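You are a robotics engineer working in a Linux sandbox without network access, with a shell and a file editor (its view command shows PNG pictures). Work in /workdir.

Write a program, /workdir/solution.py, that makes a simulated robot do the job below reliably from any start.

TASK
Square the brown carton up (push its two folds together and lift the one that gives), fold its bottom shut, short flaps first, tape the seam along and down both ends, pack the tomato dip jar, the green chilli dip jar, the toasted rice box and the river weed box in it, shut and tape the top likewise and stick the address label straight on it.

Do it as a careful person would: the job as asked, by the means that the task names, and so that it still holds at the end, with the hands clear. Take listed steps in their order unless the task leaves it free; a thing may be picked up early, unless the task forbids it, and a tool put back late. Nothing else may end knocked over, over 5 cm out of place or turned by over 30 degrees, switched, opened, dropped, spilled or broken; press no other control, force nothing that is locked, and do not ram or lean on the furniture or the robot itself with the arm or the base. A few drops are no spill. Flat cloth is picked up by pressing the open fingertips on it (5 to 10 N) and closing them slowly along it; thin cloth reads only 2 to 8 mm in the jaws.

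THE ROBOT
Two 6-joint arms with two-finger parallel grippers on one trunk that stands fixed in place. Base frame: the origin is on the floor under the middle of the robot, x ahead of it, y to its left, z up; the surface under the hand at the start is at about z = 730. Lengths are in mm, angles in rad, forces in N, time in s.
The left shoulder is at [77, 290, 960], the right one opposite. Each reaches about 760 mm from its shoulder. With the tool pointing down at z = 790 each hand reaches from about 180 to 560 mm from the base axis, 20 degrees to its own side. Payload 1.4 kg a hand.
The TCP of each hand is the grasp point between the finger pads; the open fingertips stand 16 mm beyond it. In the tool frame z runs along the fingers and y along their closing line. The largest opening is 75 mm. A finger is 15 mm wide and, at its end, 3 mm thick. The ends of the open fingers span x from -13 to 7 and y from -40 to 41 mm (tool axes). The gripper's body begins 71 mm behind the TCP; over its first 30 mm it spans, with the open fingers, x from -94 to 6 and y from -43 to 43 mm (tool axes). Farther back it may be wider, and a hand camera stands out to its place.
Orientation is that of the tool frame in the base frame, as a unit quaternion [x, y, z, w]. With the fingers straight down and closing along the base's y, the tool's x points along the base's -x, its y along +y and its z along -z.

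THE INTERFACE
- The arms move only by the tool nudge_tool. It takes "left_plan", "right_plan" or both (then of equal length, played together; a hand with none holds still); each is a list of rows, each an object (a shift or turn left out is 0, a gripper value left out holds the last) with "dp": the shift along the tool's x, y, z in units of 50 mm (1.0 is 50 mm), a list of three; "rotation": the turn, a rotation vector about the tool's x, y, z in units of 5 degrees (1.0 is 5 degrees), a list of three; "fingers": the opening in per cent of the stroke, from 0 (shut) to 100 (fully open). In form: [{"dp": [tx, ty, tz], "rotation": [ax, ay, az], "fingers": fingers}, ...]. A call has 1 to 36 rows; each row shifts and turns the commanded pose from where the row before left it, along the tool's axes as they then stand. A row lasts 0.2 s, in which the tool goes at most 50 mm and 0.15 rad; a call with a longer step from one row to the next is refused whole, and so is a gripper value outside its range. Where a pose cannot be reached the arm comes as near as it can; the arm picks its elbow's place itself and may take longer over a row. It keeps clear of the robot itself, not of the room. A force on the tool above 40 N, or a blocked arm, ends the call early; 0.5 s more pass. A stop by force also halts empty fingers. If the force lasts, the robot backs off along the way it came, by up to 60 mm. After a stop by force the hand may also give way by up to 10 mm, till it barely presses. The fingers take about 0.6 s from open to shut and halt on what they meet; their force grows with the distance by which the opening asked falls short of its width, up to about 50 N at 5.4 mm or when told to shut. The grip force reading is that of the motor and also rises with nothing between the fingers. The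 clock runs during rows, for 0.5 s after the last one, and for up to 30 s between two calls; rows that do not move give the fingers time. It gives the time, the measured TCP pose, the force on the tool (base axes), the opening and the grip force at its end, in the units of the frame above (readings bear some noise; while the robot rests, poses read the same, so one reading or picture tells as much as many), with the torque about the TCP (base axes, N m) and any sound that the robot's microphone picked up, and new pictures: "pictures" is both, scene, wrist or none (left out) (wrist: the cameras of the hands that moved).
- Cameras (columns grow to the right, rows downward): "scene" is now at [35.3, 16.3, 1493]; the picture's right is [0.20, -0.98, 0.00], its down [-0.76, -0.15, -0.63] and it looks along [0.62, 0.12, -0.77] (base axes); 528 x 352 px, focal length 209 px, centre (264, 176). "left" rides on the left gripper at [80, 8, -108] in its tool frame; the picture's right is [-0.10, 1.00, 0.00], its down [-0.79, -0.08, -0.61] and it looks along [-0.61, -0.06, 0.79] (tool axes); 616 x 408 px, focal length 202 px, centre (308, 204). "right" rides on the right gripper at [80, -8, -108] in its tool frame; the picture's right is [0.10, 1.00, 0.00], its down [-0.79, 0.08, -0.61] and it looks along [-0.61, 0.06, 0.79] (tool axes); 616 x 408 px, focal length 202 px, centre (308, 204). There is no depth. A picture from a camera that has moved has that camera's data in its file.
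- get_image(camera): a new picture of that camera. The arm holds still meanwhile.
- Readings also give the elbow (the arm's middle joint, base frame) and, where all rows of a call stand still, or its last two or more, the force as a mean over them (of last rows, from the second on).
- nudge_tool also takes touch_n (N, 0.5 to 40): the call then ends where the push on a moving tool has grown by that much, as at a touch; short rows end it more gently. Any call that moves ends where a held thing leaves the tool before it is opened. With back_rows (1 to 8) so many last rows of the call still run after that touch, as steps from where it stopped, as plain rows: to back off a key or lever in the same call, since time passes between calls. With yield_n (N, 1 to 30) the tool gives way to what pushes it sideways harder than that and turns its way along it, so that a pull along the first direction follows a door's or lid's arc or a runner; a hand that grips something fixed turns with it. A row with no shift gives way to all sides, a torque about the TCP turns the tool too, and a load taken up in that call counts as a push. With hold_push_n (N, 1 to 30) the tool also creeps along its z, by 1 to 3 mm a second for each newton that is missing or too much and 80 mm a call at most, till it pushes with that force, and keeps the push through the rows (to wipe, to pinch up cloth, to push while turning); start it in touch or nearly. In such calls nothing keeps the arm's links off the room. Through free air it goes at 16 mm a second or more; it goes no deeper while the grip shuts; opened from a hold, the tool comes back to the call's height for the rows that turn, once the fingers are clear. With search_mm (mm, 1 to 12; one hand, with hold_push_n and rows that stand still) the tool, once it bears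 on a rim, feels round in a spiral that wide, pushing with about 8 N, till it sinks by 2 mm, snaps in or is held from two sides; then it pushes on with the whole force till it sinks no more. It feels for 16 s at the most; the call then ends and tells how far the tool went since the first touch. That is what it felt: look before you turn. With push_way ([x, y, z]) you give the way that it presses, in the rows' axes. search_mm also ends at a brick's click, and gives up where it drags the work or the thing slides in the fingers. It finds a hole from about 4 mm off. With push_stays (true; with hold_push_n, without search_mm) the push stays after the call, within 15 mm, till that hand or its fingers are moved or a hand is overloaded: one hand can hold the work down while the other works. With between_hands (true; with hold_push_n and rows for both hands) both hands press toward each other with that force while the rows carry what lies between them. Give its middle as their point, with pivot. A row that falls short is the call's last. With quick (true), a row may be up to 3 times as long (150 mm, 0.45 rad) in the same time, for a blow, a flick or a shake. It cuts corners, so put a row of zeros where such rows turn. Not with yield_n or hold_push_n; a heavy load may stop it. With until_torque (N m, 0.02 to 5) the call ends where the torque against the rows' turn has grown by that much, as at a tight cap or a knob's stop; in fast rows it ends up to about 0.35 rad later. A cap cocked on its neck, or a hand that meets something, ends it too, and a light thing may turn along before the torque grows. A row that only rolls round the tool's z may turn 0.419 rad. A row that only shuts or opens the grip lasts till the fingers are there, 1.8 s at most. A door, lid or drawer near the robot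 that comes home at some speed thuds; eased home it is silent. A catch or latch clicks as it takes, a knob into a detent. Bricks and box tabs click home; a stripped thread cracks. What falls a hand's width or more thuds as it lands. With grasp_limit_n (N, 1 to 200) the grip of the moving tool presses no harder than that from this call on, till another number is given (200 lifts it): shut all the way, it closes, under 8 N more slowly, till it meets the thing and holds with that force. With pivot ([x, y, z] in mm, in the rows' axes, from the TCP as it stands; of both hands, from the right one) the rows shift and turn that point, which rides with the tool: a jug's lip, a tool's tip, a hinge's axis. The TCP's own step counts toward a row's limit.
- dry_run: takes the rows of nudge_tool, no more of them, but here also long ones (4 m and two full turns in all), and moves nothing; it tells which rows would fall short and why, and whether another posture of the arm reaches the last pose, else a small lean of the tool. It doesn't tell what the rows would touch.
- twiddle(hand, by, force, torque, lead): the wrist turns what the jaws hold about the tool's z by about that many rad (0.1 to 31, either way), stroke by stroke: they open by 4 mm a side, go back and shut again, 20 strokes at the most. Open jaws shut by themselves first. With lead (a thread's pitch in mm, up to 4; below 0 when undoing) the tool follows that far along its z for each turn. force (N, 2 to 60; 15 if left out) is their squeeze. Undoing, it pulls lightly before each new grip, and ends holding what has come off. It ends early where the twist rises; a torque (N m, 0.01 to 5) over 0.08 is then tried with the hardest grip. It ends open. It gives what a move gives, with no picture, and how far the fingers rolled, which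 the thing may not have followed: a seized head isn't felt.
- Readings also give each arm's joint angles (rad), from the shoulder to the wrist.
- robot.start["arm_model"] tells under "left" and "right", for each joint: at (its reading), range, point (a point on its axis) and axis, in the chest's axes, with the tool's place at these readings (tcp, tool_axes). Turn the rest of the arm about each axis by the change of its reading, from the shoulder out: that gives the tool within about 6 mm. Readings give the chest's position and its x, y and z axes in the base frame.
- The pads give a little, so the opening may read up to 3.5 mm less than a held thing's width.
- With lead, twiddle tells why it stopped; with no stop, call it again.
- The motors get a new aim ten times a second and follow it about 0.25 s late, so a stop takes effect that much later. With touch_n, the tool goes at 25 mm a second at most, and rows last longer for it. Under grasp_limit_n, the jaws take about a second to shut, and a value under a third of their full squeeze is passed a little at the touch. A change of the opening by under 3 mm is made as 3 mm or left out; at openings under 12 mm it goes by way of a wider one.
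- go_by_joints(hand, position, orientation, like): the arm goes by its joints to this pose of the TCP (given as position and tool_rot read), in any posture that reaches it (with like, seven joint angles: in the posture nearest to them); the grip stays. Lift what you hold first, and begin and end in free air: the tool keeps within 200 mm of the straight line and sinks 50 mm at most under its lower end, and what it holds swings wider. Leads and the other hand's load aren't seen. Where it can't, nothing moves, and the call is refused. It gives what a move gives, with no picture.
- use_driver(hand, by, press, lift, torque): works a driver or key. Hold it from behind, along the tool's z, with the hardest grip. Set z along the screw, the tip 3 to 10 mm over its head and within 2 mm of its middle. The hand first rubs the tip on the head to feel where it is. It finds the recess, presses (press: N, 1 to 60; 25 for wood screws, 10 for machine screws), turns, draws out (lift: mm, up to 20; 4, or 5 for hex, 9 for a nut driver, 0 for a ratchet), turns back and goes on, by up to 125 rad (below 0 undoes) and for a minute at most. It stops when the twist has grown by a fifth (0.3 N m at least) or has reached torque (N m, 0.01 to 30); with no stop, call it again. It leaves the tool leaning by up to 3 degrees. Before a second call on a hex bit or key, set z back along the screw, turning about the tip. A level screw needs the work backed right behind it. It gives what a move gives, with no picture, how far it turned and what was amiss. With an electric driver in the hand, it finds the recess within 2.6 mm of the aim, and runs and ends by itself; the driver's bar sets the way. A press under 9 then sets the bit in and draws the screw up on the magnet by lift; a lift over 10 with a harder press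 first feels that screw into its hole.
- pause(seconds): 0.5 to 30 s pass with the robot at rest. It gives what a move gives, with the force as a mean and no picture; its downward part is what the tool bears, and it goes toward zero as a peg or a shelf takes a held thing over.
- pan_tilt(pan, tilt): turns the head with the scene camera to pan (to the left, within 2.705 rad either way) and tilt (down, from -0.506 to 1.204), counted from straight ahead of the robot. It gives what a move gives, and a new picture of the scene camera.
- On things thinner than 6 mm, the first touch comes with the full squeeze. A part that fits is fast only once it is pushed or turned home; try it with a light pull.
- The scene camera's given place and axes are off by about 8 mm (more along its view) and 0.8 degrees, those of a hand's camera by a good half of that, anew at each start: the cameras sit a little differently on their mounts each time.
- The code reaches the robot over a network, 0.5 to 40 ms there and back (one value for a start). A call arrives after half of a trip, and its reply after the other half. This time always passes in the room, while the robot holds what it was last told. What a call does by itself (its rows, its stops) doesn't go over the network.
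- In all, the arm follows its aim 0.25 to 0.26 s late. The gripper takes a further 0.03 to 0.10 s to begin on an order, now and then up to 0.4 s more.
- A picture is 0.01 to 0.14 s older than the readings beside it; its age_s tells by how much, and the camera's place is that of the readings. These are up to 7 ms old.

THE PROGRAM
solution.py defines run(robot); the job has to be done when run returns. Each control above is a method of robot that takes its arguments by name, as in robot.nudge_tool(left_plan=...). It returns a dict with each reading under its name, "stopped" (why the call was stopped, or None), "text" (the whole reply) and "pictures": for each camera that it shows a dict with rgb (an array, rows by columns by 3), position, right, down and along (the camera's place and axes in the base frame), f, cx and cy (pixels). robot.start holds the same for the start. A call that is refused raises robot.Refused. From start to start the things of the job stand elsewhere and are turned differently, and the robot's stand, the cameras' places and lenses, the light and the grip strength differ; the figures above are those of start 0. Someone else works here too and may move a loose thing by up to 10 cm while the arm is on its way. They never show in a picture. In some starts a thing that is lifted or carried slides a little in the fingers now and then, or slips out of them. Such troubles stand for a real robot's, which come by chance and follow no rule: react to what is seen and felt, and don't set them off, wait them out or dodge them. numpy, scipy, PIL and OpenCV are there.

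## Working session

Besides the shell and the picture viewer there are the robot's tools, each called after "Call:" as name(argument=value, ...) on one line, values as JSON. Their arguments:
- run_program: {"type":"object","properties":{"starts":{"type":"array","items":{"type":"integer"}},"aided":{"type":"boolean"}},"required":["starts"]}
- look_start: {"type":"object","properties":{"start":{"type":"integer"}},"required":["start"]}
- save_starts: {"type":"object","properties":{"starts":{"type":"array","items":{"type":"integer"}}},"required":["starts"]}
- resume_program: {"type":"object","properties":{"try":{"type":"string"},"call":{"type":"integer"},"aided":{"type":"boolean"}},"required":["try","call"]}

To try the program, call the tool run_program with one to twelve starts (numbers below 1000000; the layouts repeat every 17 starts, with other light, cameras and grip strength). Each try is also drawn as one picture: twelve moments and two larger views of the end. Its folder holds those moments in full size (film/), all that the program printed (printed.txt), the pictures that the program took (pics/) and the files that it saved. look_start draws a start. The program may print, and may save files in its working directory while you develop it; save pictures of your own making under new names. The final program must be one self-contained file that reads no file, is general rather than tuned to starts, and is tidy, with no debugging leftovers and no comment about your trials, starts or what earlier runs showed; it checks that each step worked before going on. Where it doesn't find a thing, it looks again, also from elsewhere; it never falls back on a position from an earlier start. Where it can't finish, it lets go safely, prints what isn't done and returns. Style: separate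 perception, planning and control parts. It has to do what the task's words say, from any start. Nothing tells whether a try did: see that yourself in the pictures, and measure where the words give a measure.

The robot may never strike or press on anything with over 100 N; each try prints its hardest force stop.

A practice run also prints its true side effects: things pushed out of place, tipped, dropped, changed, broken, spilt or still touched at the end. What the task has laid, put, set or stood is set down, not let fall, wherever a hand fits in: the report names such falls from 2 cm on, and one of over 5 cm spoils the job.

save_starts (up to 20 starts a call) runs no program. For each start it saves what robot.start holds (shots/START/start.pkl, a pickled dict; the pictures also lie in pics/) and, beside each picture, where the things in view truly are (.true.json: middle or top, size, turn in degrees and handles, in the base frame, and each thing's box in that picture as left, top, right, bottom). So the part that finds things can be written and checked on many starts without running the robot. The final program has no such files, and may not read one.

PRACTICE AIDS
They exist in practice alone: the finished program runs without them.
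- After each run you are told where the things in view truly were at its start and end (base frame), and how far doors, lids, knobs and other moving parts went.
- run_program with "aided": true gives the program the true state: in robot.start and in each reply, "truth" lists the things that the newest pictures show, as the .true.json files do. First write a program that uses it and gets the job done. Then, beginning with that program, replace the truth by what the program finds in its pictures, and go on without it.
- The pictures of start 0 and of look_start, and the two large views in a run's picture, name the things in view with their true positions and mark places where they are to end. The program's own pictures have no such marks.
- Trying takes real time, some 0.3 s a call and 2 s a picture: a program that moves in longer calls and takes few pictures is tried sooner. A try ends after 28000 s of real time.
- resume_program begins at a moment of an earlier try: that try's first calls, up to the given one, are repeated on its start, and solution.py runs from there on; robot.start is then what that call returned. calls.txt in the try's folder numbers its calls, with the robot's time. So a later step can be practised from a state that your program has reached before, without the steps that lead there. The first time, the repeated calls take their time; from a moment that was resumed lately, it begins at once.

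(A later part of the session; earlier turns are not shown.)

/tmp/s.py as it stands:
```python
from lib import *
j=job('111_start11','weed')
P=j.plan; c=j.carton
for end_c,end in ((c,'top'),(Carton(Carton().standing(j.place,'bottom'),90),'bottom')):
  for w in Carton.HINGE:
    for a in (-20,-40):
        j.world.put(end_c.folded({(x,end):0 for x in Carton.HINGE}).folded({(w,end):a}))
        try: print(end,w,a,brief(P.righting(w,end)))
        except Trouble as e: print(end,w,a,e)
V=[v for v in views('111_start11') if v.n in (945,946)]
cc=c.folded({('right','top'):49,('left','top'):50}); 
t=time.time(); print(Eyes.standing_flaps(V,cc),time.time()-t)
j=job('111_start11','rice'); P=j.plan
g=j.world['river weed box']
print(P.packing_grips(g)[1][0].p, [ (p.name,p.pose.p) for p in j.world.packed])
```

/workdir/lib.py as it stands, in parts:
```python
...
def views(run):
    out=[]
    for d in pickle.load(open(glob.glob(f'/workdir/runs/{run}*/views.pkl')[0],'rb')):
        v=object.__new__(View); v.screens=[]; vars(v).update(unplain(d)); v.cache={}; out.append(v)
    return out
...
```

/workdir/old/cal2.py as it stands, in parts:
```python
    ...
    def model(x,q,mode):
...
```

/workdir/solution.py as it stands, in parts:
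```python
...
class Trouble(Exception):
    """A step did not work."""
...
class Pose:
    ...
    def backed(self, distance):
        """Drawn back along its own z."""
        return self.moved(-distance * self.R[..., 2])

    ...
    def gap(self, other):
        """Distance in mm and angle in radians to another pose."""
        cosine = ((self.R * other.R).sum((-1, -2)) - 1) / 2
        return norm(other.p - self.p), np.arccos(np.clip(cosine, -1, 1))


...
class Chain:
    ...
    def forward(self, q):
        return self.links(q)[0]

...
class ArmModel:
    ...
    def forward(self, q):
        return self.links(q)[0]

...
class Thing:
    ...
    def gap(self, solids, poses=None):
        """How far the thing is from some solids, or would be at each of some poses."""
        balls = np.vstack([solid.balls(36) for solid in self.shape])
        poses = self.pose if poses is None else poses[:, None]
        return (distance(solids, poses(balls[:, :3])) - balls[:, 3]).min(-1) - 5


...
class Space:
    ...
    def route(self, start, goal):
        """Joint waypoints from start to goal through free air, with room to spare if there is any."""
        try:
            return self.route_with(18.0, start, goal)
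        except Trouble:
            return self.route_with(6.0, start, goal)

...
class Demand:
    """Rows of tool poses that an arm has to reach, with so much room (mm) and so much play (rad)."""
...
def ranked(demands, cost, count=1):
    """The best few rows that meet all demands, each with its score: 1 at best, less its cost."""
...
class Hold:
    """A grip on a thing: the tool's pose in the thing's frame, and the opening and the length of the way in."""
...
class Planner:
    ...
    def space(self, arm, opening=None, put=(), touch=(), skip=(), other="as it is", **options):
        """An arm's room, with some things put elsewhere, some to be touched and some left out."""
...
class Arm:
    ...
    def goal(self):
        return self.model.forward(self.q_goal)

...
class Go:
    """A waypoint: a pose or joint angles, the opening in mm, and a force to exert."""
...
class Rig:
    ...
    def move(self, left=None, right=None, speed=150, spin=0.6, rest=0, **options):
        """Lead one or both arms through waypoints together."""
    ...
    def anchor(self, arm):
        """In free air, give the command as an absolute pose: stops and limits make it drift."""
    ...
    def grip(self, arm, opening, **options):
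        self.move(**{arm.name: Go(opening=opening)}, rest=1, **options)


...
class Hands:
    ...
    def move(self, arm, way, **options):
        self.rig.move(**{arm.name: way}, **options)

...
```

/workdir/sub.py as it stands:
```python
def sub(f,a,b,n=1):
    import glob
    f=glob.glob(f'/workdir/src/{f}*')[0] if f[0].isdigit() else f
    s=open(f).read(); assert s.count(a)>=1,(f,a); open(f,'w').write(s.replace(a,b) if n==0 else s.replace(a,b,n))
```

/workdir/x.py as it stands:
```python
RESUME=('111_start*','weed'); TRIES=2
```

```bash
cd /workdir && sed -n 1,60p runs/114_start11/log.txt | cut -c1-250
```

```text
[923] plan crease 0.0s Touch([ 0.  75.  -1.8] z[   0.    0. -100.] x[ 58. -81.   0.])
[924]      R [414. -48. 914.] lag[-0. -0. -1.] w0.0
[926] find ['right'] carton [ 479. -131.  780.] yaw -52 Y[  1.  -2. 100.] sh 90 Fb=90 Rb=90 Rt=-38 Bb=90 Lb=90 | moved [-4. -3.  0.] | TRUE carton [ 482. -133.  780.] yaw -52 Y[  0.   0. 100.] sh 90 Fb=90 Bb=90 Lb=90
[927]      R [413. -49. 916.] lag[ 1. -1.  0.] w0.0
[928]      R [414. -50. 916.] lag[0. 0. 1.] w0.0
[929]      R [414. -51. 901.] lag[1. 1. 0.] p[-0. -0. -6.] F[-2. -2.  4.] w0.0
[930]      R [ 460. -109.  842.] lag[-0.  2.  6.] p[-0. -0. -6.] F[ 0. -1.  3.] w0.0
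[931]      R [ 460. -111.  816.] lag[2. 1. 8.] p[-0. -0. -6.] F[0. 1. 3.] w0.0
[932]      R [452. -98. 901.] lag[-2.  3.  4.] w0.0
[934] find ['right'] carton [ 480. -131.  780.] yaw -52 Y[  1.  -1. 100.] sh 90 Fb=90 Rb=90 Rt=-38 Bb=90 Lb=90 Lt=49 | moved [ 1. -0. -0.] | TRUE carton [ 482. -133.  780.] yaw -52 Y[  0.  -0. 100.] sh 90 Fb=90 Rt=-36 Bb=90 Lb=90 Lt=49
[935]      R [ 561. -269.  884.] lag[-2.  3. -1.] w40.0
[938] find ['right'] carton [ 479. -132.  780.] yaw -51 Y[  1.  -0. 100.] sh 90 Fb=90 Rb=90 Rt=-37 Bb=90 Bt=-3 Lb=90 Lt=49 | moved [-1. -1. -0.] | TRUE carton [ 483. -133.  780.] yaw -52 Y[  0.  -0. 100.] sh 90 Fb=90 Rb=90 Rt=-36 Bb=90
[939]      R [ 557. -266.  882.] lag[0. 1. 3.] w40.0
[940]      R [ 558. -264.  884.] lag[ 0. -0.  0.] w40.0
[941]      R [ 576. -230.  868.] lag[-3.  1. -6.] w40.0
[942]      R [ 576. -230.  864.] lag[-2.  1. -3.] w2.6
[943]      R [ 547. -193.  875.] lag[-1. -2. -7.] p[-0. -0. -4.] F[-1.  0.  7.] w2.4
[944]      R [ 556. -208.  875.] lag[-1.  0. -3.] w2.4
[945]      R [ 555. -207.  874.] lag[ 1. -0. -3.] w23.5
[946]      R [ 531. -228.  897.] lag[-2. -1.  3.] w23.5
[948] find ['right'] carton [ 482. -133.  779.] yaw -51 Y[  0.  -0. 100.] sh 90 Fb=90 Rb=90 Bb=90 Lb=90 Lt=49 | moved [ 3. -1. -0.] | TRUE carton [ 483. -134.  780.] yaw -51 Y[  0.  -0. 100.] sh 90 Fb=90 Rb=90 Bb=90 Lt=49
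[948] plan crease 0.0s Touch([-0.  75.  -1.8] z[ 20.   4. -98.] x[-63.  77. -10.])
[949]      R [ 533. -204.  916.] lag[14. -9. -3.] w2.4
[952] find ['right'] None | moved None | TRUE carton [546. -61. 820.] yaw -123 Y[ 60. -38.  71.] sh 90 Fb=90 Rb=90 Rt=-15 Bb=90 Lb=90 Lt=49
[953]      R [ 139. -579.  985.] lag[-8. 14. -0.] w2.4
[955] find [] None | moved None | TRUE carton [ 146. -522.  792.] yaw -140 Y[78.  5. 62.] sh 90 Fb=90 Rb=90 Rt=-44 Bb=90 Lb=90 Lt=48
[956]    >> heard: thud
[956]    STOP stopped in row 5 (right hand): the held thing left the tool; the commanded pose is now the measured one
[956]      R [ 282. -509.  972.] lag[0. 0. 0.] w0.0
[956] !! fold2 Trouble('a move ended early: stopped in row 5 (right hand): the held thing left the tool; the commanded pose is now the measured one') fold_flaps:2862 fold_short_flaps:2869 crease_flap:2896 approach:2478 locate:2456 go:2439 move:2421 m
[957]      L [236. 432. 985.] lag[-0.  0. -0.] w0.0 R [ 281. -509.  972.] lag[ 0.  0. -0.] w0.0
[958]      R [ 281. -509.  972.] lag[0. 0. 0.] w0.0
[959]      L [236. 432. 985.] lag[-0.  0. -0.] w0.0
[960]      R [ 131. -566.  984.] lag[1. 1. 1.] w0.0
[962]      R [ 132. -565.  985.] lag[-0. -0.  0.] w0.0
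[963]      L [235. 432. 985.] lag[-0.  0. -0.] w0.0
[966] find [] None | moved None | TRUE None
[967] find [] None | moved None | TRUE None
[968]      R [ 422. -195.  932.] lag[-0.  2.  0.] w0.0
[970] find ['right'] None | moved None | TRUE None
[971]      R [ 368. -281.  872.] lag[-0. -1.  0.] w0.0
[974] find ['right'] None | moved None | TRUE None
[975]      R [ 131. -563.  984.] lag[ 1. -2.  1.] w0.0
[976]      L [398. -17. 895.] lag[ 1. -0. -0.] w0.0
[978] find ['left'] None | moved None | TRUE None
[979]      L [ 440. -120.  935.] lag[-4.  1. -5.] w0.0
[982] find ['left'] None | moved None | TRUE None
[983]      L [234. 433. 986.] lag[ 1. -1. -1.] w0.0
[983] plan crease 0.0s Touch([-0.  75.  -1.8] z[ 20.   4. -98.] x[-63.  77. -10.])
[984]      R [ 548. -212.  917.] lag[-1. -1. -4.] w0.0
[987] find ['right'] None | moved None | TRUE None
[988]      R [ 134. -565.  983.] lag[-3. -0.  2.] w0.0
[989] find [] None | moved None | TRUE None
[990]      R [ 423. -197.  937.] lag[-1.  4. -4.] w0.0
[992] find ['right'] None | moved None | TRUE None
[993]      R [ 365. -281.  874.] lag[ 2. -1. -2.] w0.0
[996] find ['right'] None | moved None | TRUE None
[997]      R [ 135. -563.  984.] lag[-3. -2.  1.] w0.0
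[998]      L [398. -15. 894.] lag[ 2. -3.  1.] w0.0
[1000] find ['left'] None | moved None | TRUE None
```

View /workdir/runs/114_start11/film.png

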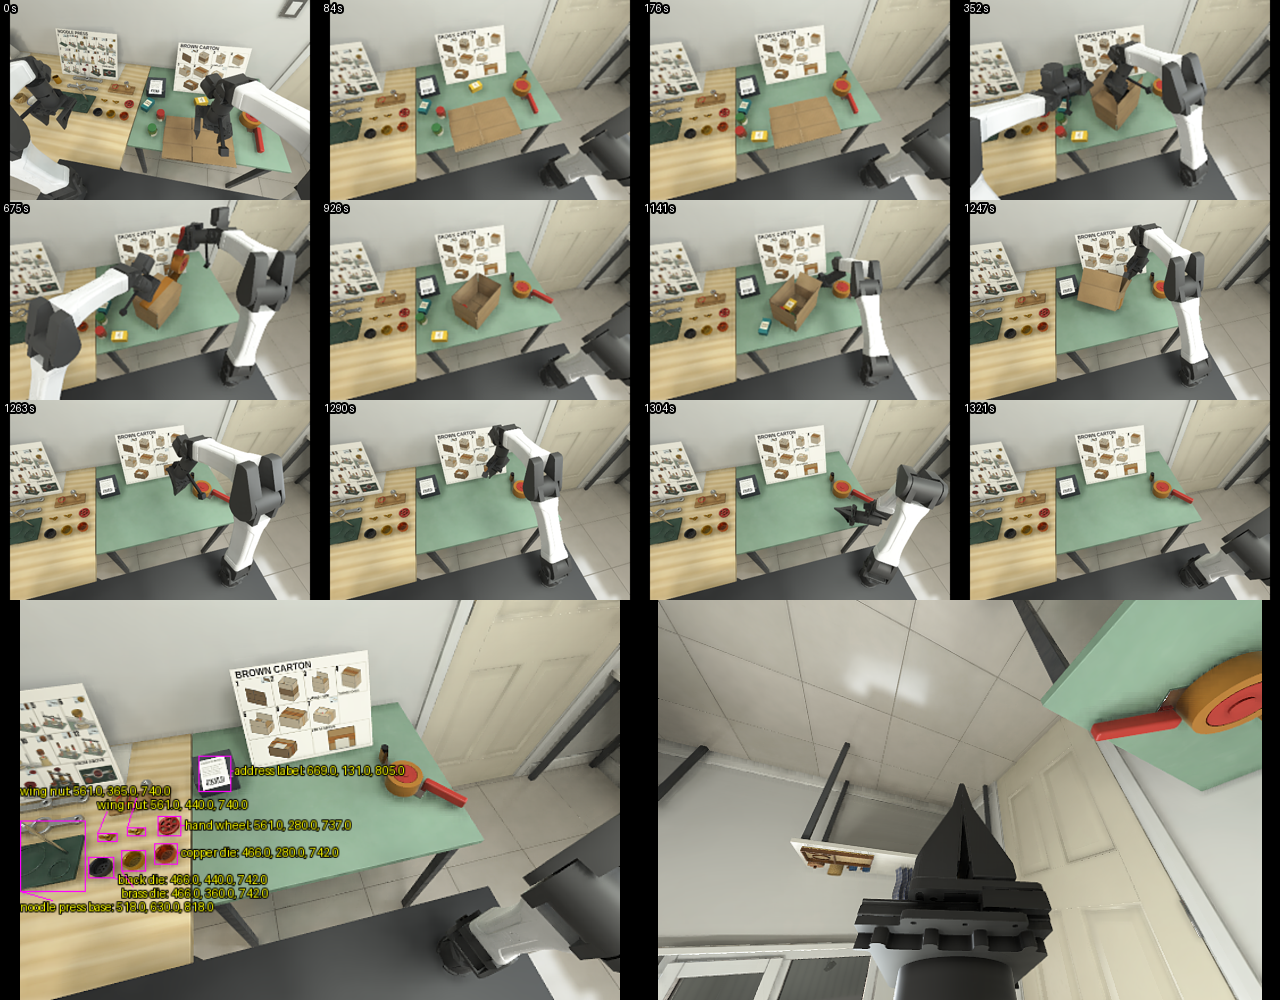

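```bash
cd /workdir && grep -v '^$' src/40_control.py
```

```text
# ======================================================================
# Control
# ======================================================================
class Arm:
    """One arm's state: what it was told, and where it truly is."""
    def __init__(self, name, start):
        self.name = name
        chain = Chain(name, start["arm_model"][name])
        reading = self.reading(start)
        self.model = ArmModel(chain, reading.inverse() * View(name, start["pictures"][name]).given)
        self.read(start)
        self.fingers = 100 * min(1, self.width / 75)
        self.load, self.held, self.holds = (0.0, np.zeros(3)), None, None
        self.forget_command()
    def reading(self, reply):
        rotation = Rotation.from_quat(reply[self.name + "_tool_rot"]).as_matrix()
        return Pose(reply[self.name + "_position"], rotation)
    def read(self, reply):
        chain = self.model.chain
        q = np.array(reply[self.name + "_joint angles"])[chain.JOINTS]
        self.read_pose = self.reading(reply)
        self.q_read = q + np.clip(chain.inverse(self.read_pose)[0] - q, -0.001, 0.001)
        self.force = np.array(reply[self.name + "_ft_force"], float)
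        self.width = reply[self.name + "_grip_width"]
    def forget_command(self):
        """Take the arm's present place for its command."""
        self.command, self.q_command = self.read_pose, self.q_read
        self.q_goal = self.model.true_joints(self.q_read)
        self.lead, self.push = np.zeros(6), np.zeros(3)
        self.trim, self.adrift, self.told_fingers = np.zeros(6), True, None
    def take(self, thing, hold):
        """Note that the hand holds a thing, both being where they are now."""
        hold.pose = thing.pose.inverse() * self.pose
        self.holds, self.held = (thing, hold), thing.balls(self.pose)
        self.load = (thing.WEIGHT, hold.pose.local(thing.BALANCE))
    def unload(self):
        """Note that the held thing's weight rests on something else."""
        self.load, self.trim = (0.0, np.zeros(3)), np.zeros(6)
    @property
    def lost_hold(self):
        return self.holds is not None and abs(self.width - self.holds[0].GIRTH) > 10
    def carrying(self, q):
        """How far the joints must lead to bear what the hand holds."""
        weight, at = self.load
        return self.model.lead(q, weight * Z, at) if weight else 0
    @property
    def q_flexed(self):
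        """The read joints, with the links' flex under the present load."""
        model = self.model
        load = (self.q_command - self.q_read) * model.STIFFNESS
        load -= np.clip(load, -0.04 * model.STIFFNESS ** 0.6, 0.04 * model.STIFFNESS ** 0.6)
        return self.q_read + model.sag(self.q_read) - load * model.FLEX
    @property
    def q(self):
        return self.q_flexed + self.model.calibration[:6]
    @property
    def pose(self):
        return self.model.forward(self.q)
    @property
    def goal(self):
        return self.model.forward(self.q_goal)
    @property
    def busy(self):
        return self.holds is not None or bool(self.push.any())
    @property
    def opening(self):
        """The opening that the fingers have, or will have."""
        return max(self.width, 0.75 * self.fingers)
    def balls(self, poses=None, opening=None):
        """The balls that fill the arm at its goal, or at each of some poses."""
        q = self.q_goal if poses is None else self.model.inverse(Pose.stack(poses))[0]
        return body_balls(self.model, q, self.opening if opening is None else opening, self.held)
    def error(self, at=FINGERTIP):
        """The force that would bring a point of the tool to its goal."""
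        return self.model.stiffness(self.q, at) @ (self.goal(at) - self.pose(at))
    def lead_of(self, push, at):
        """How far the command must lead the tool to exert a force."""
        return norm(np.linalg.solve(self.model.stiffness(self.q, at), push))
    @property
    def lag(self):
        """From where the tool is to where it should be."""
        return self.goal.p - self.pose.p
class Go:
    """A waypoint: a pose or joint angles, the opening in mm, and a force to exert."""
    def __init__(self, to=None, opening=None, push=None, at=FINGERTIP):
        self.to, self.opening, self.push, self.at = to, opening, push, at
class Rig:
    """Moves the arms in true coordinates and takes calibrated pictures."""
    def __init__(self, robot):
        self.robot = robot
        self.left, self.right = Arm("left", robot.start), Arm("right", robot.start)
        self.arms = {"left": self.left, "right": self.right}
        self.calibration = Calibration({name: arm.model for name, arm in self.arms.items()})
        self.balances = {name: View(name, picture).balance() for name, picture in robot.start["pictures"].items()}
        self.heard = ""
    def call(self, control, **arguments):
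        try:
            reply = getattr(self.robot, control)(**arguments)
        except self.robot.Refused as refusal:
            raise Trouble(f"the robot refused a call: {refusal}") from None
        if "left_position" in reply:
            for arm in self.arms.values():
                arm.read(reply)
        self.heard += "".join(line for line in reply["text"].splitlines() if line.startswith("heard"))
        return reply
    def look(self, camera):
        view = View(camera, self.call("get_image", camera=camera)["pictures"][camera])
        if camera in self.arms:
            view.q, view.opening = self.arms[camera].q_flexed, self.arms[camera].width
        view.pose = self.calibration.camera(view)
        view.cast, view.table_level = self.balances[camera]
        view.blockers = np.vstack([np.column_stack(body_balls(arm.model, arm.q, arm.width, arm.held))
                                   for arm in self.arms.values()])
        return view
    def move(self, left=None, right=None, speed=150, spin=0.6, rest=0, **options):
        """Lead one or both arms through waypoints together."""
        ways = {arm: way if isinstance(way, list) else [way]
                for arm, way in ((self.left, left), (self.right, right)) if way is not None}
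        steps = {arm: [(arm.q_goal, arm.lead, arm.fingers)] for arm in ways}
        for i in range(max(map(len, ways.values()))):
            legs = {arm: way[i] if i < len(way) else Go() for arm, way in ways.items()}
            legs = {arm: leg if isinstance(leg, Go) else Go(leg) for arm, leg in legs.items()}
            count = max(self.rows_needed(arm, steps[arm][-1], leg, speed / 5, spin / 5)
                        for arm, leg in legs.items())
            for arm, leg in legs.items():
                steps[arm] += self.interpolate(arm, steps[arm][-1], leg, count)
                arm.push = arm.push if leg.push is None else leg.push
        steps = {arm: rows[1:] + rows[-1:] * rest for arm, rows in steps.items()}
        for first in range(0, len(next(iter(steps.values()))), 36):
            self.play({arm: rows[first:first + 36] for arm, rows in steps.items()}, options)
    @staticmethod
    def lead_for(arm, q, leg, lead):
        if leg.push is None:
            return lead
        lead = arm.model.lead(q, leg.push, leg.at)
        return lead / np.maximum(1, arm.model.strain(lead))
    @staticmethod
    def joints_along(arm, q, leg, parts):
        if leg.to is None:
            return np.tile(q, (len(parts), 1))
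        if isinstance(leg.to, np.ndarray):
            return q + (leg.to - q) * parts[:, None]
        joints, margin = arm.model.inverse(arm.model.forward(q).towards(leg.to, parts))
        if margin[parts > 0].min() < -0.08:
            raise Trouble(f"the {arm.name} hand cannot reach a place")
        return joints
    def rows_needed(self, arm, before, leg, shift, angle):
        q, lead, _ = before
        parts = np.linspace(0, 1, 9)
        joints = self.joints_along(arm, q, leg, parts)
        joints = joints + lead + (self.lead_for(arm, joints, leg, lead) - lead) * parts[:, None]
        poses = arm.model.forward(joints)
        length, turned = 8 * np.max(poses[:-1].gap(poses[1:]), 1)
        swing = 8 * np.abs(np.diff(joints, axis=0)).max()
        return max(1, int(np.ceil(max(length / shift, turned / angle, swing / 0.25) - 1e-6)))
    def interpolate(self, arm, before, leg, count):
        q, lead, fingers = before
        if leg.opening is not None:
            fingers = float(np.clip(leg.opening / 0.75, 0, 100))
        parts = np.arange(1, count + 1) / count
        joints = self.joints_along(arm, q, leg, parts)
        leads = lead + (self.lead_for(arm, joints, leg, lead) - lead) * parts[:, None]
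        return [(q, lead, fingers) for q, lead in zip(joints, leads)]
    def play(self, steps, options):
        plans, ends = {}, {}
        for arm, rows in steps.items():
            plan, command, fingers, chain = [], arm.command, arm.told_fingers, arm.model.chain
            for q, lead, opening in rows:
                q_command = np.clip(arm.model.read_joints(q) + lead + arm.carrying(q) + arm.trim,
                                    chain.low + 0.003, chain.high - 0.003)
                pose = chain.forward(q_command)
                length, angle = command.gap(pose)
                pose = command.towards(pose, min(1, 49 / (length + 1e-6), 0.148 / (angle + 1e-6)))
                step = command.inverse() * pose
                plan.append({"dp": (step.p / 50).tolist(),
                             "rotation": (np.degrees(log_rot(step.R)) / 5).tolist()})
                if opening != fingers:
                    plan[-1]["fingers"] = fingers = opening
                command = pose
            plans[arm.name + "_plan"], ends[arm] = plan, (command, q_command, *rows[-1])
        reply = self.call("nudge_tool", **plans, **options)
        stopped = reply["stopped"] or ("out of reach" if "out of reach" in reply["text"] else None)
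        for arm, end in ends.items():
            arm.command, arm.q_command, arm.q_goal, arm.lead, arm.fingers = end
            arm.told_fingers = arm.fingers
            if stopped:
                arm.forget_command()
        if stopped:
            raise Trouble(f"a move ended early: {stopped}")
    def anchor(self, arm):
        """In free air, give the command as an absolute pose: stops and limits make it drift."""
        arm.trim, arm.adrift = np.zeros(6), False
        arm.q_command = arm.model.read_joints(arm.q_goal) + arm.carrying(arm.q_goal)
        arm.command = arm.model.chain.forward(arm.q_command)
        reply = self.call("go_by_joints", hand=arm.name, position=arm.command.p.tolist(),
                          orientation=Rotation.from_matrix(arm.command.R).as_quat().tolist(),
                          like=np.insert(arm.q_command, 2, 0).tolist())
        if reply["stopped"]:
            arm.forget_command()
            raise Trouble(f"a move ended early: {reply['stopped']}")
    def settle(self, *arms, within=1.0, tries=3):
        """In free air, make up for friction and load till the tools are at their goals."""
        for _ in range(tries):
            late = [arm for arm in arms if np.linalg.norm(arm.lag) > within]
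            if not late:
                return
            for arm in late:
                arm.trim = np.clip(arm.trim + 0.9 * (arm.q_goal - arm.q), -0.2, 0.2)
            self.move(**{arm.name: Go() for arm in late})
    def bear(self, speed=120, **legs):
        """Move tools that rest on something and change their forces, in steps that the robot allows."""
        arms = {self.arms[name]: leg for name, leg in legs.items()}
        before = {arm: (arm.goal, arm.push) for arm in arms}
        steps = max(arm.lead_of(leg.push - arm.push, leg.at) / (26 if arm.lead_of(leg.push, leg.at) < 70 else 13)
                    for arm, leg in arms.items())
        for part in np.linspace(0, 1, 2 + int(steps))[1:]:
            self.move(speed=speed, **{arm.name: Go(arms[arm].to and pose.towards(arms[arm].to, part), arms[arm].opening,
                                                   push + (arms[arm].push - push) * part, arms[arm].at)
                                      for arm, (pose, push) in before.items()})
    def grip(self, arm, opening, **options):
        self.move(**{arm.name: Go(opening=opening)}, rest=1, **options)
```

```bash
cd /workdir && cat > /tmp/e.py <<'E'
from sub import sub
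sub('50', '''        way = space.route(arm.q_goal, q)
        self.move(arm, [Go(posture, opening) for posture in way], speed=230, spin=0.7)
        if arm.adrift or np.abs(arm.q_goal - arm.q + arm.trim).max() > 0.02 or arm.trim.any():
            self.rig.anchor(arm)
''', '''        way = [Go(posture, opening) for posture in space.route(arm.q_goal, q)]
        if opening is not None and opening < widest - 3:
            first = way[0].to
            way.insert(0, Go(arm.q_goal + (first - arm.q_goal) * 50 / max(50, arm.goal.gap(arm.model.forward(first))[0])))
        self.move(arm, way, speed=230, spin=0.7)
        if arm.adrift or np.abs(arm.q_goal - arm.q + arm.trim).max() > 0.02 or arm.trim.any():
            self.rig.anchor(arm)
        if opening == 0:
            self.check_empty(arm)

    def check_empty(self, arm):
        """Make sure that fingers which were told to shut have caught nothing."""
        if arm.width > 1.5:
            self.rig.grip(arm, 0)
        if arm.width > 1.5:
            self.rig.grip(arm, arm.width + 20)
            raise Trouble(f"the {arm.name} fingers shut on something")
''')
sub('36', '''[way[0].backed(45), way[0]], 6, 0.15),
                       Demand(space, way + [way[1].backed(45)], 10, 0.15)]''', '''[way[0].backed(65), way[0]], 6, 0.15),
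                       Demand(space, way + [way[1].backed(65)], 10, 0.15)]''')
sub('36', '''Hold(arm, grips[row], 40, 45)) for row, score in ranked(demands, np.abs(along) / 200''', '''Hold(arm, grips[row], 40, 65)) for row, score in ranked(demands, np.abs(along) / 200''')
E
python /tmp/e.py; python - < /tmp/s.py | head -16 | cut -c1-90; cat src/*.py devh.py x.py > solution.py
```

```text
top front -20 Hold(left <[ 0. 58.  0.] x[-64. -77.   0.] z[ 77. -64.   0.]> 40)
top front -40 Hold(left <[ 0. 58.  0.] x[-64. -77.   0.] z[ 77. -64.   0.]> 40)
top right -20 Hold(right <[ 0. 58.  0.] x[ 77. -64.   0.] z[-64. -77.   0.]> 40)
top right -40 Hold(right <[ 0. 58.  0.] x[ 64. -77.   0.] z[-77. -64.   0.]> 40)
top back -20 Hold(left <[ 0. 58.  0.] x[ 77. -64.   0.] z[-64. -77.   0.]> 40)
top back -40 Hold(left <[ 0. 58.  0.] x[ 77. -64.   0.] z[-64. -77.   0.]> 40)
top left -20 Hold(right <[ 0. 58.  0.] x[-98. -17.   0.] z[ 17. -98.   0.]> 40)
top left -40 Hold(right <[ 0. 58.  0.] x[-98. -17.   0.] z[ 17. -98.   0.]> 40)
bottom front -20 Hold(left <[ 0. 58.  0.] x[ 64. -77.   0.] z[-77. -64.   0.]> 40)
bottom front -40 Hold(left <[ 0. 58.  0.] x[ 64. -77.   0.] z[-77. -64.   0.]> 40)
bottom right -20 Hold(right <[ 0. 58.  0.] x[ 77. -64.   0.] z[-64. -77.   0.]> 40)
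bottom right -40 Hold(right <[ 0. 58.  0.] x[ 64. -77.   0.] z[-77. -64.   0.]> 40)
bottom back -20 Hold(left <[ 0. 58.  0.] x[-64. -77.   0.] z[ 77. -64.   0.]> 40)
bottom back -40 Hold(left <[-20.  58.   0.] x[-64. -77.   0.] z[ 77. -64.   0.]> 40)
bottom left -20 Hold(right <[ 0. 58.  0.] x[-94. -34.   0.] z[ 34. -94.   0.]> 40)
bottom left -40 Hold(right <[ 0. 58.  0.] x[-94. -34.   0.] z[ 34. -94.   0.]> 40)
```

Call:
resume_program(try="111_start11", call=923, aided=true)

```text
start 11: the program ran to its end; ended at 1561 s after 259 calls; force stops 0; side effects: none; picture: runs/115_start11/film.png
truly, at the start (base frame, mm): brown carton middle [400.0, -66.0, 732.0], turned -88.0 degrees; tomato dip jar middle [496.0, 73.0, 763.0], turned 179.0 degrees; brown carton inside top [358.0, -68.0, 808.0], turned -88.0 degrees; green chilli dip jar middle [398.0, 101.0, 763.0], turned 28.0 degrees; toasted rice box middle [643.0, -155.0, 750.0], turned -161.0 degrees; river weed box middle [568.0, 162.0, 747.0], turned 66.0 degrees; address label middle [669.0, 131.0, 805.0], turned -85.0 degrees; brown carton back bottom flap middle [319.0, -219.0, 741.0], turned to 0.0 degrees (shut 90.0, open 0.0); brown carton front bottom flap middle [314.0, -69.0, 732.0], turned to 0.0 degrees (shut 90.0, open 0.0); brown carton left bottom flap middle [316.0, -39.0, 738.0], turned to 0.0 degrees (shut 90.0, open 0.0); brown carton back wall middle [405.0, -216.0, 741.0], turned to 178.0 degrees (shut 90.0, open 0.0); brown carton left wall middle [399.0, -36.0, 738.0], turned to 2.0 degrees (shut 90.0, open 0.0); brown carton back top flap middle [492.0, -213.0, 741.0], turned to 0.0 degrees (shut 90.0, open 0.0); black die middle [466.0, 440.0, 742.0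], turned -90.0 degrees; brown carton front top flap middle [486.0, -63.0, 732.0], turned to 0.0 degrees (shut 90.0, open 0.0); brown carton left top flap middle [481.0, -33.0, 738.0], turned to 0.0 degrees (shut 90.0, open 0.0)
truly, at the end (base frame, mm): brown carton middle [542.0, -77.0, 780.0], turned -48.0 degrees; toasted rice box middle [515.0, -100.0, 757.0], turned -138.0 degrees; river weed box middle [481.0, -141.0, 755.0], turned -139.0 degrees; address label middle [669.0, 131.0, 805.0], turned -85.0 degrees; black die middle [466.0, 440.0, 742.0], turned -90.0 degrees; brass die middle [466.0, 360.0, 742.0], turned -90.0 degrees; copper die middle [466.0, 280.0, 742.0], turned -90.0 degrees; wing nut middle [561.0, 440.0, 740.0], turned -90.0 degrees; wing nut middle [561.0, 365.0, 740.0], turned -90.0 degrees; noodle press base middle [518.0, 630.0, 818.0], turned -90.0 degrees; hand wheel middle [561.0, 280.0, 737.0], turned -90.0 degrees
truly, parts that move: brown carton back bottom flap turns from 90 (shut) to 0 (open) degrees: 0 at the start, 0 to 90 on the way, 90 at the end; brown carton front bottom flap turns from 90 (shut) to 0 (open) degrees: 0 at the start, 0 to 90 on the way, 90 at the end; brown carton left bottom flap turns from 90 (shut) to 0 (open) degrees: 0 at the start, 0 to 89.7 on the way, 89.7 at the end; brown carton back wall turns from 90 (shut) to 0 (open) degrees: 178 at the start, 90.1 to 178 on the way, 91.6 at the end; brown carton left wall turns from 90 (shut) to 0 (open) degrees: 2 at the start, 2 to 89.9 on the way, 88.4 at the end; brown carton back top flap turns from 90 (shut) to 0 (open) degrees: 0 at the start, -34.4 to 0 on the way, -14.4 at the end; brown carton front top flap turns from 90 (shut) to 0 (open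) degrees: 0 at the start, 0 to 90.3 on the way, 52.3 at the end; brown carton left top flap turns from 90 (shut) to 0 (open) degrees: 0 at the start, 0 to 103.5 on the way, 88.3 at the end
Trouble with the step 'tape its top': no way was found to pinch the carton
[1182] !! tape2 Trouble('the tape on the top has a gap') tape:3035 check_tape:3049
calls 1182
```

```bash
cd /workdir && awk -F'[][]' '$2>=946' runs/115_start11/log.txt | grep -E 'find|>>|STOP|==|!!|plan' | cut -c1-235 | head -70; cat src/63_taping.py
```

```text
[949] find ['right'] carton [ 482. -133.  779.] yaw -50 Y[  1.  -0. 100.] sh 90 Fb=90 Rb=90 Bb=90 Lb=90 Lt=49 | moved [ 4.  0. -0.] | TRUE carton [ 484. -134.  780.] yaw -51 Y[ -0.   0. 100.] sh 90 Rb=90 Lt=49
[949] plan crease 0.0s Touch([-0.  75.  -1.8] z[ 20.   4. -98.] x[-63.  77. -10.])
[953] find ['right'] carton [ 482. -131.  779.] yaw -50 Y[ -1.  -1. 100.] sh 90 Fb=90 Rb=90 Bb=90 Lb=90 Lt=49 | moved [-1.  2. -1.] | TRUE carton [ 484. -134.  780.] yaw -51 Y[ -0.  -0. 100.] sh 90 Fb=90 Rb=90 Bb=90 Lt=49
[963] find ['right'] carton [ 481. -131.  778.] yaw -50 Y[ -1.  -1. 100.] sh 90 Fb=90 Rb=90 Rt=50 Bb=90 Lb=90 Lt=49 | moved [-1. -0. -0.] | TRUE carton [ 484. -134.  780.] yaw -51 Y[  0.   0. 100.] sh 90 Fb=90 Rb=90 Rt=49 Bb=90 Lb=90 L
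[963] plan flap_turn 0.0s Hold(left <[-85.  60.   0.] x[-50. -87.   0.] z[ 87. -50.   0.]> 30)
[968] find ['left'] carton [ 481. -130.  779.] yaw -51 Y[  0.  -0. 100.] sh 90 Fb=90 Rb=90 Rt=50 Bb=90 Lb=90 Lt=49 | moved [0. 1. 1.] | TRUE carton [ 484. -134.  780.] yaw -51 Y[  0.   0. 100.] sh 90 Fb=90 Rb=90 Rt=49 Bb=90 Lb=90 Lt=49
[973] plan fold 0.2s Fold(right -52.0 z[ 33.  37. -87.] x[ 51. -84. -17.])
[977] find ['right'] carton [ 481. -132.  779.] yaw -51 Y[  1.  -1. 100.] sh 90 Fb=90 Rb=90 Rt=50 Bb=90 Lb=90 Lt=50 | moved [ 1. -2.  0.] | TRUE carton [ 485. -132.  780.] yaw -52 Y[  0.  -0. 100.] sh 90 Rb=90 Rt=49 Lt=49
[990] plan fold 0.7s Fold(left -30.0 z[ -8.  44. -89.] x[-62. -72. -30.])
[994] find ['right'] carton [ 482. -129.  780.] yaw -51 Y[  1.  -1. 100.] sh 90 Fb=90 Rb=90 Rt=84 Bb=90 Lb=90 Lt=52 | moved [-4.  3.  1.] | TRUE carton [ 485. -132.  780.] yaw -52 Y[  0.  -0. 100.] sh 90 Rb=90 Rt=80 Lt=48
[1010] plan crease 0.0s Touch([30.  75.  -1.8] z[ 34. -29. -89.] x[-78. -61. -10.])
[1015] find ['right'] carton [ 492. -129.  779.] yaw -50 Y[  2.  -2. 100.] sh 90 Fb=90 Ft=42 Rb=90 Rt=82 Bb=90 Lb=90 Lt=81 | moved [11. -0. -1.] | TRUE carton [ 488. -134.  780.] yaw -51 Y[ -0.  -0. 100.] sh 88 Ft=35 Rb=90 Rt=83 Bb=90 
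[1025] find ['right'] carton [ 485. -134.  779.] yaw -49 Y[  3.  -2. 100.] sh 90 Fb=90 Ft=49 Rb=90 Rt=80 Bb=90 Lb=90 Lt=79 | moved [-7. -5.  0.] | TRUE carton [ 488. -134.  780.] yaw -51 Y[ -0.   0. 100.] sh 88 Ft=50 Rb=90 Rt=86 Bb=90 
[1025] plan crease 0.1s Touch([-30.   75.   -1.8] z[ 21.  68. -70.] x[-98.  12. -18.])
[1029] find ['right'] carton [ 487. -135.  780.] yaw -51 Y[  0.  -1. 100.] sh 90 Fb=90 Ft=50 Rb=90 Rt=77 Bb=90 Bt=-14 Lb=90 Lt=77 | moved [ 2. -1.  1.] | TRUE carton [ 488. -134.  780.] yaw -51 Y[ -0.   0. 100.] sh 88 Ft=50 Rb=90 Rt=86
[1037] find ['right'] carton [524. -92. 780.] yaw -21 Y[  1.   1. 100.] sh 90 Fb=90 Ft=52 Rb=90 Rt=73 Bb=90 Bt=51 Lb=90 Lt=72 | moved [38. 43.  0.] | TRUE carton [524. -92. 780.] yaw -22 Y[ -0.   0. 100.] sh 88 Ft=49 Rb=90 Rt=86 Bt=-10
[1037] == fold2
[1038] !! tape2 Trouble('no way was found to pinch the carton') tape:3022 keep_in_place:2852 bring_to_place:2845 lead_pinched:2819 approach:2485 plan:2815 wrapped:3421 pinch:1604 choose:1303 best_of:1298
[1049] plan pinch 0.2s Touch([108.5  20.    0. ] z[ 36.  88. -29.] x[-93.  38.  -0.]) Touch([-108.5   20.     0. ] z[ 92.  15. -37.] x[ -9. -83. -55.])
[1055] find ['right', 'left'] carton [524. -91. 780.] yaw -22 Y[ -3.  -2. 100.] sh 90 Fb=90 Ft=46 Rb=90 Rt=67 Bb=90 Bt=63 Lb=90 Lt=71 | moved [ 3. -0. -1.] | TRUE carton [525. -92. 780.] yaw -22 Y[ -0.   0. 100.] sh 88 Fb=90 Ft=49 Rb=9
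[1068] find [] carton [ 488. -123.  779.] yaw -50 Y[ -2.  -1. 100.] sh 90 Fb=90 Ft=47 Rb=90 Rt=70 Bb=90 Bt=66 Lb=90 Lt=73 | moved [ 3.  7. -1.] | TRUE carton [ 490. -124.  780.] yaw -50 Y[  0.   0. 100.] sh 88 Fb=90 Ft=49 Rb=90 Rt=86 B
[1068] plan stroke 0.1s Stroke(Hold(right <[-62. -16.  27.] x[90. -0. 44.] z[ 44.  -0. -90.]> 55) 58.0)
[1073] find ['right'] tape g [ 523. -457.  730.] yaw 39 | moved [0. 0. 0.] | TRUE [([527.0, -457.0, 759.0], 39.0, 0)]
[1083] plan shutting 0.0s Touch([70.  0.  0.] z[ 34. -40. -85.] x[-55.  65. -53.])
[1086] find ['left'] carton [ 489. -124.  779.] yaw -50 Y[  1.  -0. 100.] sh 90 Fb=90 Ft=50 Rb=90 Rt=68 Bb=90 Bt=-16 Lb=90 Lt=74 | moved [ 0. -2.  0.] | TRUE carton [ 489. -125.  780.] yaw -50 Y[ -0.   0. 100.] sh 88 Ft=49 Rb=90 Rt=86 
[1104] plan check_grip 0.1s True
[1107]    >> heard: rip
[1131]    >> heard: snap
[1147] plan steadying 0.5s Touch([ 50. -50.   0.] z[-11. -88. -45.] x[-99.  12.   1.])
[1179] find ['right'] tape g [ 523. -457.  730.] yaw 38 | moved [-0.  1.  0.] | TRUE [([527.0, -456.0, 759.0], 38.0, 0)]
[1182] plan taped_share 0.0s 0.07894736842105263
[1182] !! tape2 Trouble('the tape on the top has a gap') tape:3035 check_tape:3049

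    # ---------------------------------------------------------------- taping

    def take_gun(self, plan):
        """Pick the gun up. The plan gives a hold and anything else, and that is returned."""
        def approach(gun):
            hold, _ = chosen = plan()
            return chosen, lambda gun: {hold.arm: Go(hold.hover(gun.pose), hold.opening)}

        gun, (hold, rest) = self.approach("tape gun", approach)
        self.gun_home = self.gun_home or gun.pose
        self.pick(gun, hold)
        return rest

    def lay_gun(self, goal):
        self.locate(self.set_down(self.right, goal), self.right)

    def tape(self, end):
        """Shut the long flaps and tape them: up the right wall, along the seam and down the left wall."""
        plan, right = self.plan, self.right
        self.keep_in_place(end)
        stroke = plan.stroke(end)
        if not plan.takes_gun(stroke.hold):
            self.lay_gun(self.take_gun(lambda: plan.gun_turn_for(stroke.hold)))
        rest = self.take_gun(lambda: (stroke.hold, self.world["tape gun"].pose))
        stroke.hold = right.holds[1]
        self.go(right, stroke.poses(self.carton, stroke.waiting)[0])
        touch = self.shut_flaps(stroke)
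        self.go(right, stroke.poses(self.carton, stroke.first)[0])
        self.rig.settle(right)
        self.eyes.check_grip(right)
        self.lead_gun(stroke, touch)
        self.lay_gun(rest)
        self.check_tape(end)

    def check_tape(self, end):
        """See that the long flaps have stayed down, and that the seam and both tails show tape."""
        self.park(self.right)
        shut = self.eyes.find_among([self.carton.sealed(end), self.carton.relaxed()])
        if not shut or end not in shut.taped:
            raise Trouble(f"the {end} did not stay shut")
        seam, shares = shut.seam(end), [self.eyes.taped_share("scene", end, 0)]
        for arm, side in ((self.right, -1), (self.left, 1)) * bool(shares[0] > 0.92):
            self.go(arm, self.plan.lookouts(arm, seam((108 * side, 0, -30)), 1, (150, 240), 30, 1.2 * side * seam.R[:, 0])[0])
            shares.append(self.eyes.taped_share(arm.name, end, side))
            self.park(arm)
        if len(shares) < 3 or min(shares) < 0.7:
            raise Trouble(f"the tape on the {end} has a gap")

    def return_gun(self):
        def at_home():
            return self.gun_home is None or np.all(np.less(self.world["tape gun"].pose.gap(self.gun_home), (25, 0.25)))

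        if not at_home():
            self.lay_gun(self.take_gun(lambda: self.plan.gun_turn(Pose.stack([self.gun_home]))))
        if not at_home():
            raise Trouble("the tape gun is not in its place")

    def lead_gun(self, stroke, shutting):
        """The left hand holds the flaps shut till the tape does, and then the carton while its left wall is taped."""
        plan, left = self.plan, self.left
        self.roll(stroke, stroke.first, shutting, plan.HOLDING)
        self.lift_off(left, shutting)
        self.park(left)
        self.roll(stroke, stroke.middle)
        steadying, seam = plan.steadying(stroke), self.carton.seam(stroke.end)
        self.go(left, steadying.pose(seam, 25 * Z), 0)
        self.rig.settle(left, within=2)
        self.move(left, [steadying.pose(seam), Go(push=-plan.LIGHT * Z, at=steadying.tip)], speed=50)
        self.roll(stroke, stroke.last, steadying, plan.LIGHT)
        self.lift_off(left, steadying)
        self.park(left)
        self.roll(stroke, stroke.leaving)

    def roll(self, stroke, steps, touch=None, least=0):
        """Lead the gun's roller through some steps. The left hand, if it has a touch on the carton, bears the roller's push.

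        If the carton gives way to the roller all the same, the rest of the stroke follows it."""
        arm, drag, given = self.right, 0.3, 0 * X
        roller = stroke.hold.pose.local(Gun.ROLLER)
        for step in steps:
            angle, force = step[3:]
            inward, ahead = vec((cos(angle), 0, -sin(angle)), (sin(angle), 0, cos(angle))) @ self.carton.seam(stroke.end).R.T
            if not force:
                self.world.put(self.carton.at(self.carton.pose.moved(given)))
            press = force * (self.plan.veering(self.carton.seam(stroke.end), touch) if angle == 180 and force else inward)
            legs = {arm: Go(stroke.poses(self.carton, [step])[0], push=press + drag * (force > 0) * ahead, at=roller)}
            if touch:
                legs[self.left] = Go(push=self.plan.holding(press, least), at=touch.tip)
            self.bear(legs, speed=45)
            lag = arm.goal(roller) - arm.pose(roller)
            drag = np.clip(drag + 0.6 * (lag @ ahead) / arm.lead_of(ahead, roller), 0, 2)
            given = inward * (force > 0 and angle != 90) * np.interp(-lag @ inward, (2, 6, 50), (0, 9, 53))
            if norm(lag + given) > 28:
                raise Trouble("the roller left its way")
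```

```bash
cd /workdir && cat > /tmp/s.py <<'E'
from lib import *
V=views('115_start11')
for v in V:
    t=[t['now'] for t in v.truth or [] if t['name']=='brown carton back top flap']
    if v.n<1040: print(v.n,v.name,t,end='; ')
E
python - < /tmp/s.py; echo; awk -F'[][]' '$2>=976 && $2<=1037' runs/115_start11/log.txt | grep -v find | cut -c1-200
```

```text
925 right [-1.5]; 926 scene [-1.5]; 933 right [-1.4]; 934 scene [-1.4]; 937 right [-1.4]; 938 scene [-1.4]; 948 right [-1.4]; 949 scene [-1.4]; 952 right [-1.4]; 953 scene [-1.4]; 962 right [-1.4]; 963 scene [-1.4]; 967 left [-1.4]; 968 scene [-1.4]; 976 right [-1.4]; 977 scene [-1.4]; 993 right [-1.4]; 994 scene [-1.4]; 1014 right [-14.7]; 1015 scene [-14.7]; 1024 right [-14.7]; 1025 scene [-14.7]; 1028 right [-14.7]; 1029 scene [-14.7]; 1036 right [-10.2]; 1037 scene [-10.2]; 1038 scene [-10.2]; 
[978]      R [ 573. -164.  876.] lag[ 1. -1. -2.] w0.0
[979]      R [ 575. -166.  875.] lag[-1.  1. -1.] w0.0
[980]      R [ 575. -166.  875.] lag[-0.  1. -0.] w0.0
[981]      R [ 575. -165.  875.] lag[-0. -0. -0.] w0.0
[982]      R [ 569. -158.  862.] lag[-0.  1.  1.] w0.0
[983]      L [496. -26. 882.] lag[-1. -2. -2.] p[ 0. -0. -2.] F[-1.  1.  1.] w2.4 R [ 565. -154.  855.] lag[ 1. -0.  2.] p[-0.  0. -1.] F[ 1. -2.  0.] w0.0
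[984]      L [497. -27. 882.] lag[-2. -1. -3.] p[ 1. -1. -4.] F[-1.  1.  6.] w2.4 R [ 562. -150.  850.] lag[ 0. -0.  2.] p[-1.  1. -1.] F[ 2. -1.  1.] w0.0
[985]      L [497. -27. 883.] lag[-2. -1. -3.] p[ 1. -1. -4.] F[-1.  0.  5.] w2.4 R [ 558. -145.  834.] lag[ 1. -1.  3.] p[-1.  1. -3.] F[ 1. -1.  3.] w0.0
[986]      L [498. -27. 883.] lag[-3. -1. -4.] p[ 0. -0. -4.] F[0. 0. 4.] w2.4 R [ 558. -145.  822.] lag[-1.  2.  1.] p[-0.  0. -5.] F[-0.  0.  5.] w0.0
[987]      L [499. -26. 884.] lag[-4. -1. -5.] p[-1.  1. -4.] F[ 2. -1.  4.] w2.4 R [ 560. -148.  810.] lag[-3.  7.  1.] p[ 1. -1. -5.] F[-0.  1.  5.] w0.0
[988]      L [499. -26. 885.] lag[-4. -1. -5.] p[-1.  2. -4.] F[ 1. -2.  5.] w2.4 J0.13@3 R [ 553. -150.  785.] lag[ 5.  8. 12.] p[ 1. -2. -4.] F[-1.  2.  2.] w0.0
[989]      L [500. -26. 885.] lag[-5. -1. -6.] p[-2.  3. -4.] F[ 1. -2.  4.] w2.4 J0.15@3 R [ 559. -158.  768.] lag[5. 8. 9.] p[ 2. -3. -3.] F[-2.  2.  2.] w0.0
[990]      L [498. -26. 883.] lag[-2. -2. -3.] p[-0. -0. -4.] F[-1. -0.  4.] w2.4 R [ 562. -145.  865.] lag[ 3. -3.  7.] w0.0
[990] plan fold 0.7s Fold(left -30.0 z[ -8.  44. -89.] x[-62. -72. -30.])
[991]      R [418. -91. 876.] lag[-6. -1.  0.] w0.0
[995]      R [409. -92. 876.] lag[-0.  1.  0.] w0.0
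[996]      R [407. -91. 875.] lag[ 1. -0.  1.] w0.0
[997]      R [409. -90. 877.] lag[-0. -1. -0.] w0.0
[998]      R [415. -96. 870.] lag[-1. -2. -6.] w0.0
[999]      L [498. -25. 883.] lag[-3. -2. -3.] p[-1.  1. -4.] F[-0.  0.  4.] w2.4 R [ 421. -105.  856.] lag[-2.  1. -2.] p[ 1. -1. -1.] F[1. 1. 2.] w0.0
[1000]      L [498. -26. 883.] lag[-2. -2. -4.] p[-1.  1. -4.] F[ 2. -1.  3.] w2.4 R [ 424. -109.  844.] lag[-1.  1. -0.] p[ 1. -1. -3.] F[-0.  2.  2.] w0.0
[1001]      L [498. -26. 883.] lag[-2. -2. -4.] p[-0.  0. -4.] F[-0. -0.  3.] w2.4 R [ 425. -111.  830.] lag[-1. -0.  0.] p[ 0. -0. -4.] F[1. 1. 4.] w0.0
[1002]      L [497. -25. 882.] lag[-2. -2. -3.] p[ 0. -1. -4.] F[-0. -0.  4.] w2.4 R [ 425. -110.  816.] lag[ 1. -3.  1.] p[-0.  1. -5.] F[-1.  1.  4.] w0.0
[1003]      L [467. -51. 866.] lag[-1.  2. -5.] p[-0. -0. -4.] F[-4.  2.  7.] w2.4
[1004]      L [468. -51. 865.] lag[-1.  1. -4.] p[-0. -0. -4.] F[-2. -0.  6.] w2.4 R [ 423. -110.  872.] lag[-1.  2.  3.] w0.0
[1005]      R [ 135. -566.  987.] lag[-3.  1. -2.] w0.0
[1007]      L [459. -62. 851.] lag[ -0.   6. -12.] p[-0. -0. -4.] F[-4.  5. 11.] w2.9
[1008]      L [473. -47. 870.] lag[-2.  0. -3.] w2.4
[1009]      L [474. -45. 868.] lag[-3. -1. -2.] w23.5
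[1010]      L [430. -18. 886.] lag[-2. -2.  2.] w23.5
[1010] plan crease 0.0s Touch([30.  75.  -1.8] z[ 34. -29. -89.] x[-78. -61. -10.])
[1011]      L [238. 433. 984.] lag[-3. -1.  1.] w23.5
[1012]      R [ 520. -138.  902.] lag[ 2.  1. -1.] w0.0
[1016]      R [ 533. -136.  902.] lag[ 0. -1. -4.] w0.0
[1017]      R [ 531. -137.  896.] lag[ 2. -0.  2.] w0.0
[1018]      R [ 536. -137.  898.] lag[-3.  0. -1.] w0.0
[1019]      R [ 530. -139.  890.] lag[3. 2. 8.] w0.0
[1020]      R [ 524. -143.  884.] lag[ 9.  6. -2.] p[-0. -0. -3.] F[-4. -3.  3.] w0.0
[1021]      R [ 504. -158.  830.] lag[ 8.  5. -1.] p[-0. -0. -8.] F[-1.  1. 12.] w0.0
[1022]      R [ 505. -159.  831.] lag[ 7.  5. -6.] p[-0. -0. -8.] F[-2.  0. 12.] w0.0
[1023]      R [ 527. -145.  904.] lag[1. 3. 2.] w0.0
[1025] plan crease 0.1s Touch([-30.   75.   -1.8] z[ 21.  68. -70.] x[-98.  12. -18.])
[1026]      R [ 443. -215.  913.] lag[1. 4. 2.] w0.0
[1030]      R [ 428. -220.  912.] lag[0. 0. 2.] w0.0
[1031]      R [ 428. -220.  914.] lag[0. 0. 0.] w0.0
[1032]      R [ 426. -221.  901.] lag[ 2.  1. -2.] p[-0. -0. -8.] F[-2. -0.  8.] w0.0
[1033]      R [ 478. -187.  838.] lag[13. 18. 32.] p[-0. -0. -8.] F[-1. -2.  2.] w0.0
[1034]      R [ 489. -177.  799.] lag[13. 17. 27.] p[-0. -0. -8.] F[-2. -1.  2.] w0.0
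[1035]      R [ 483. -175.  902.] lag[3. 3. 6.] w0.0
[1037] == fold2
```

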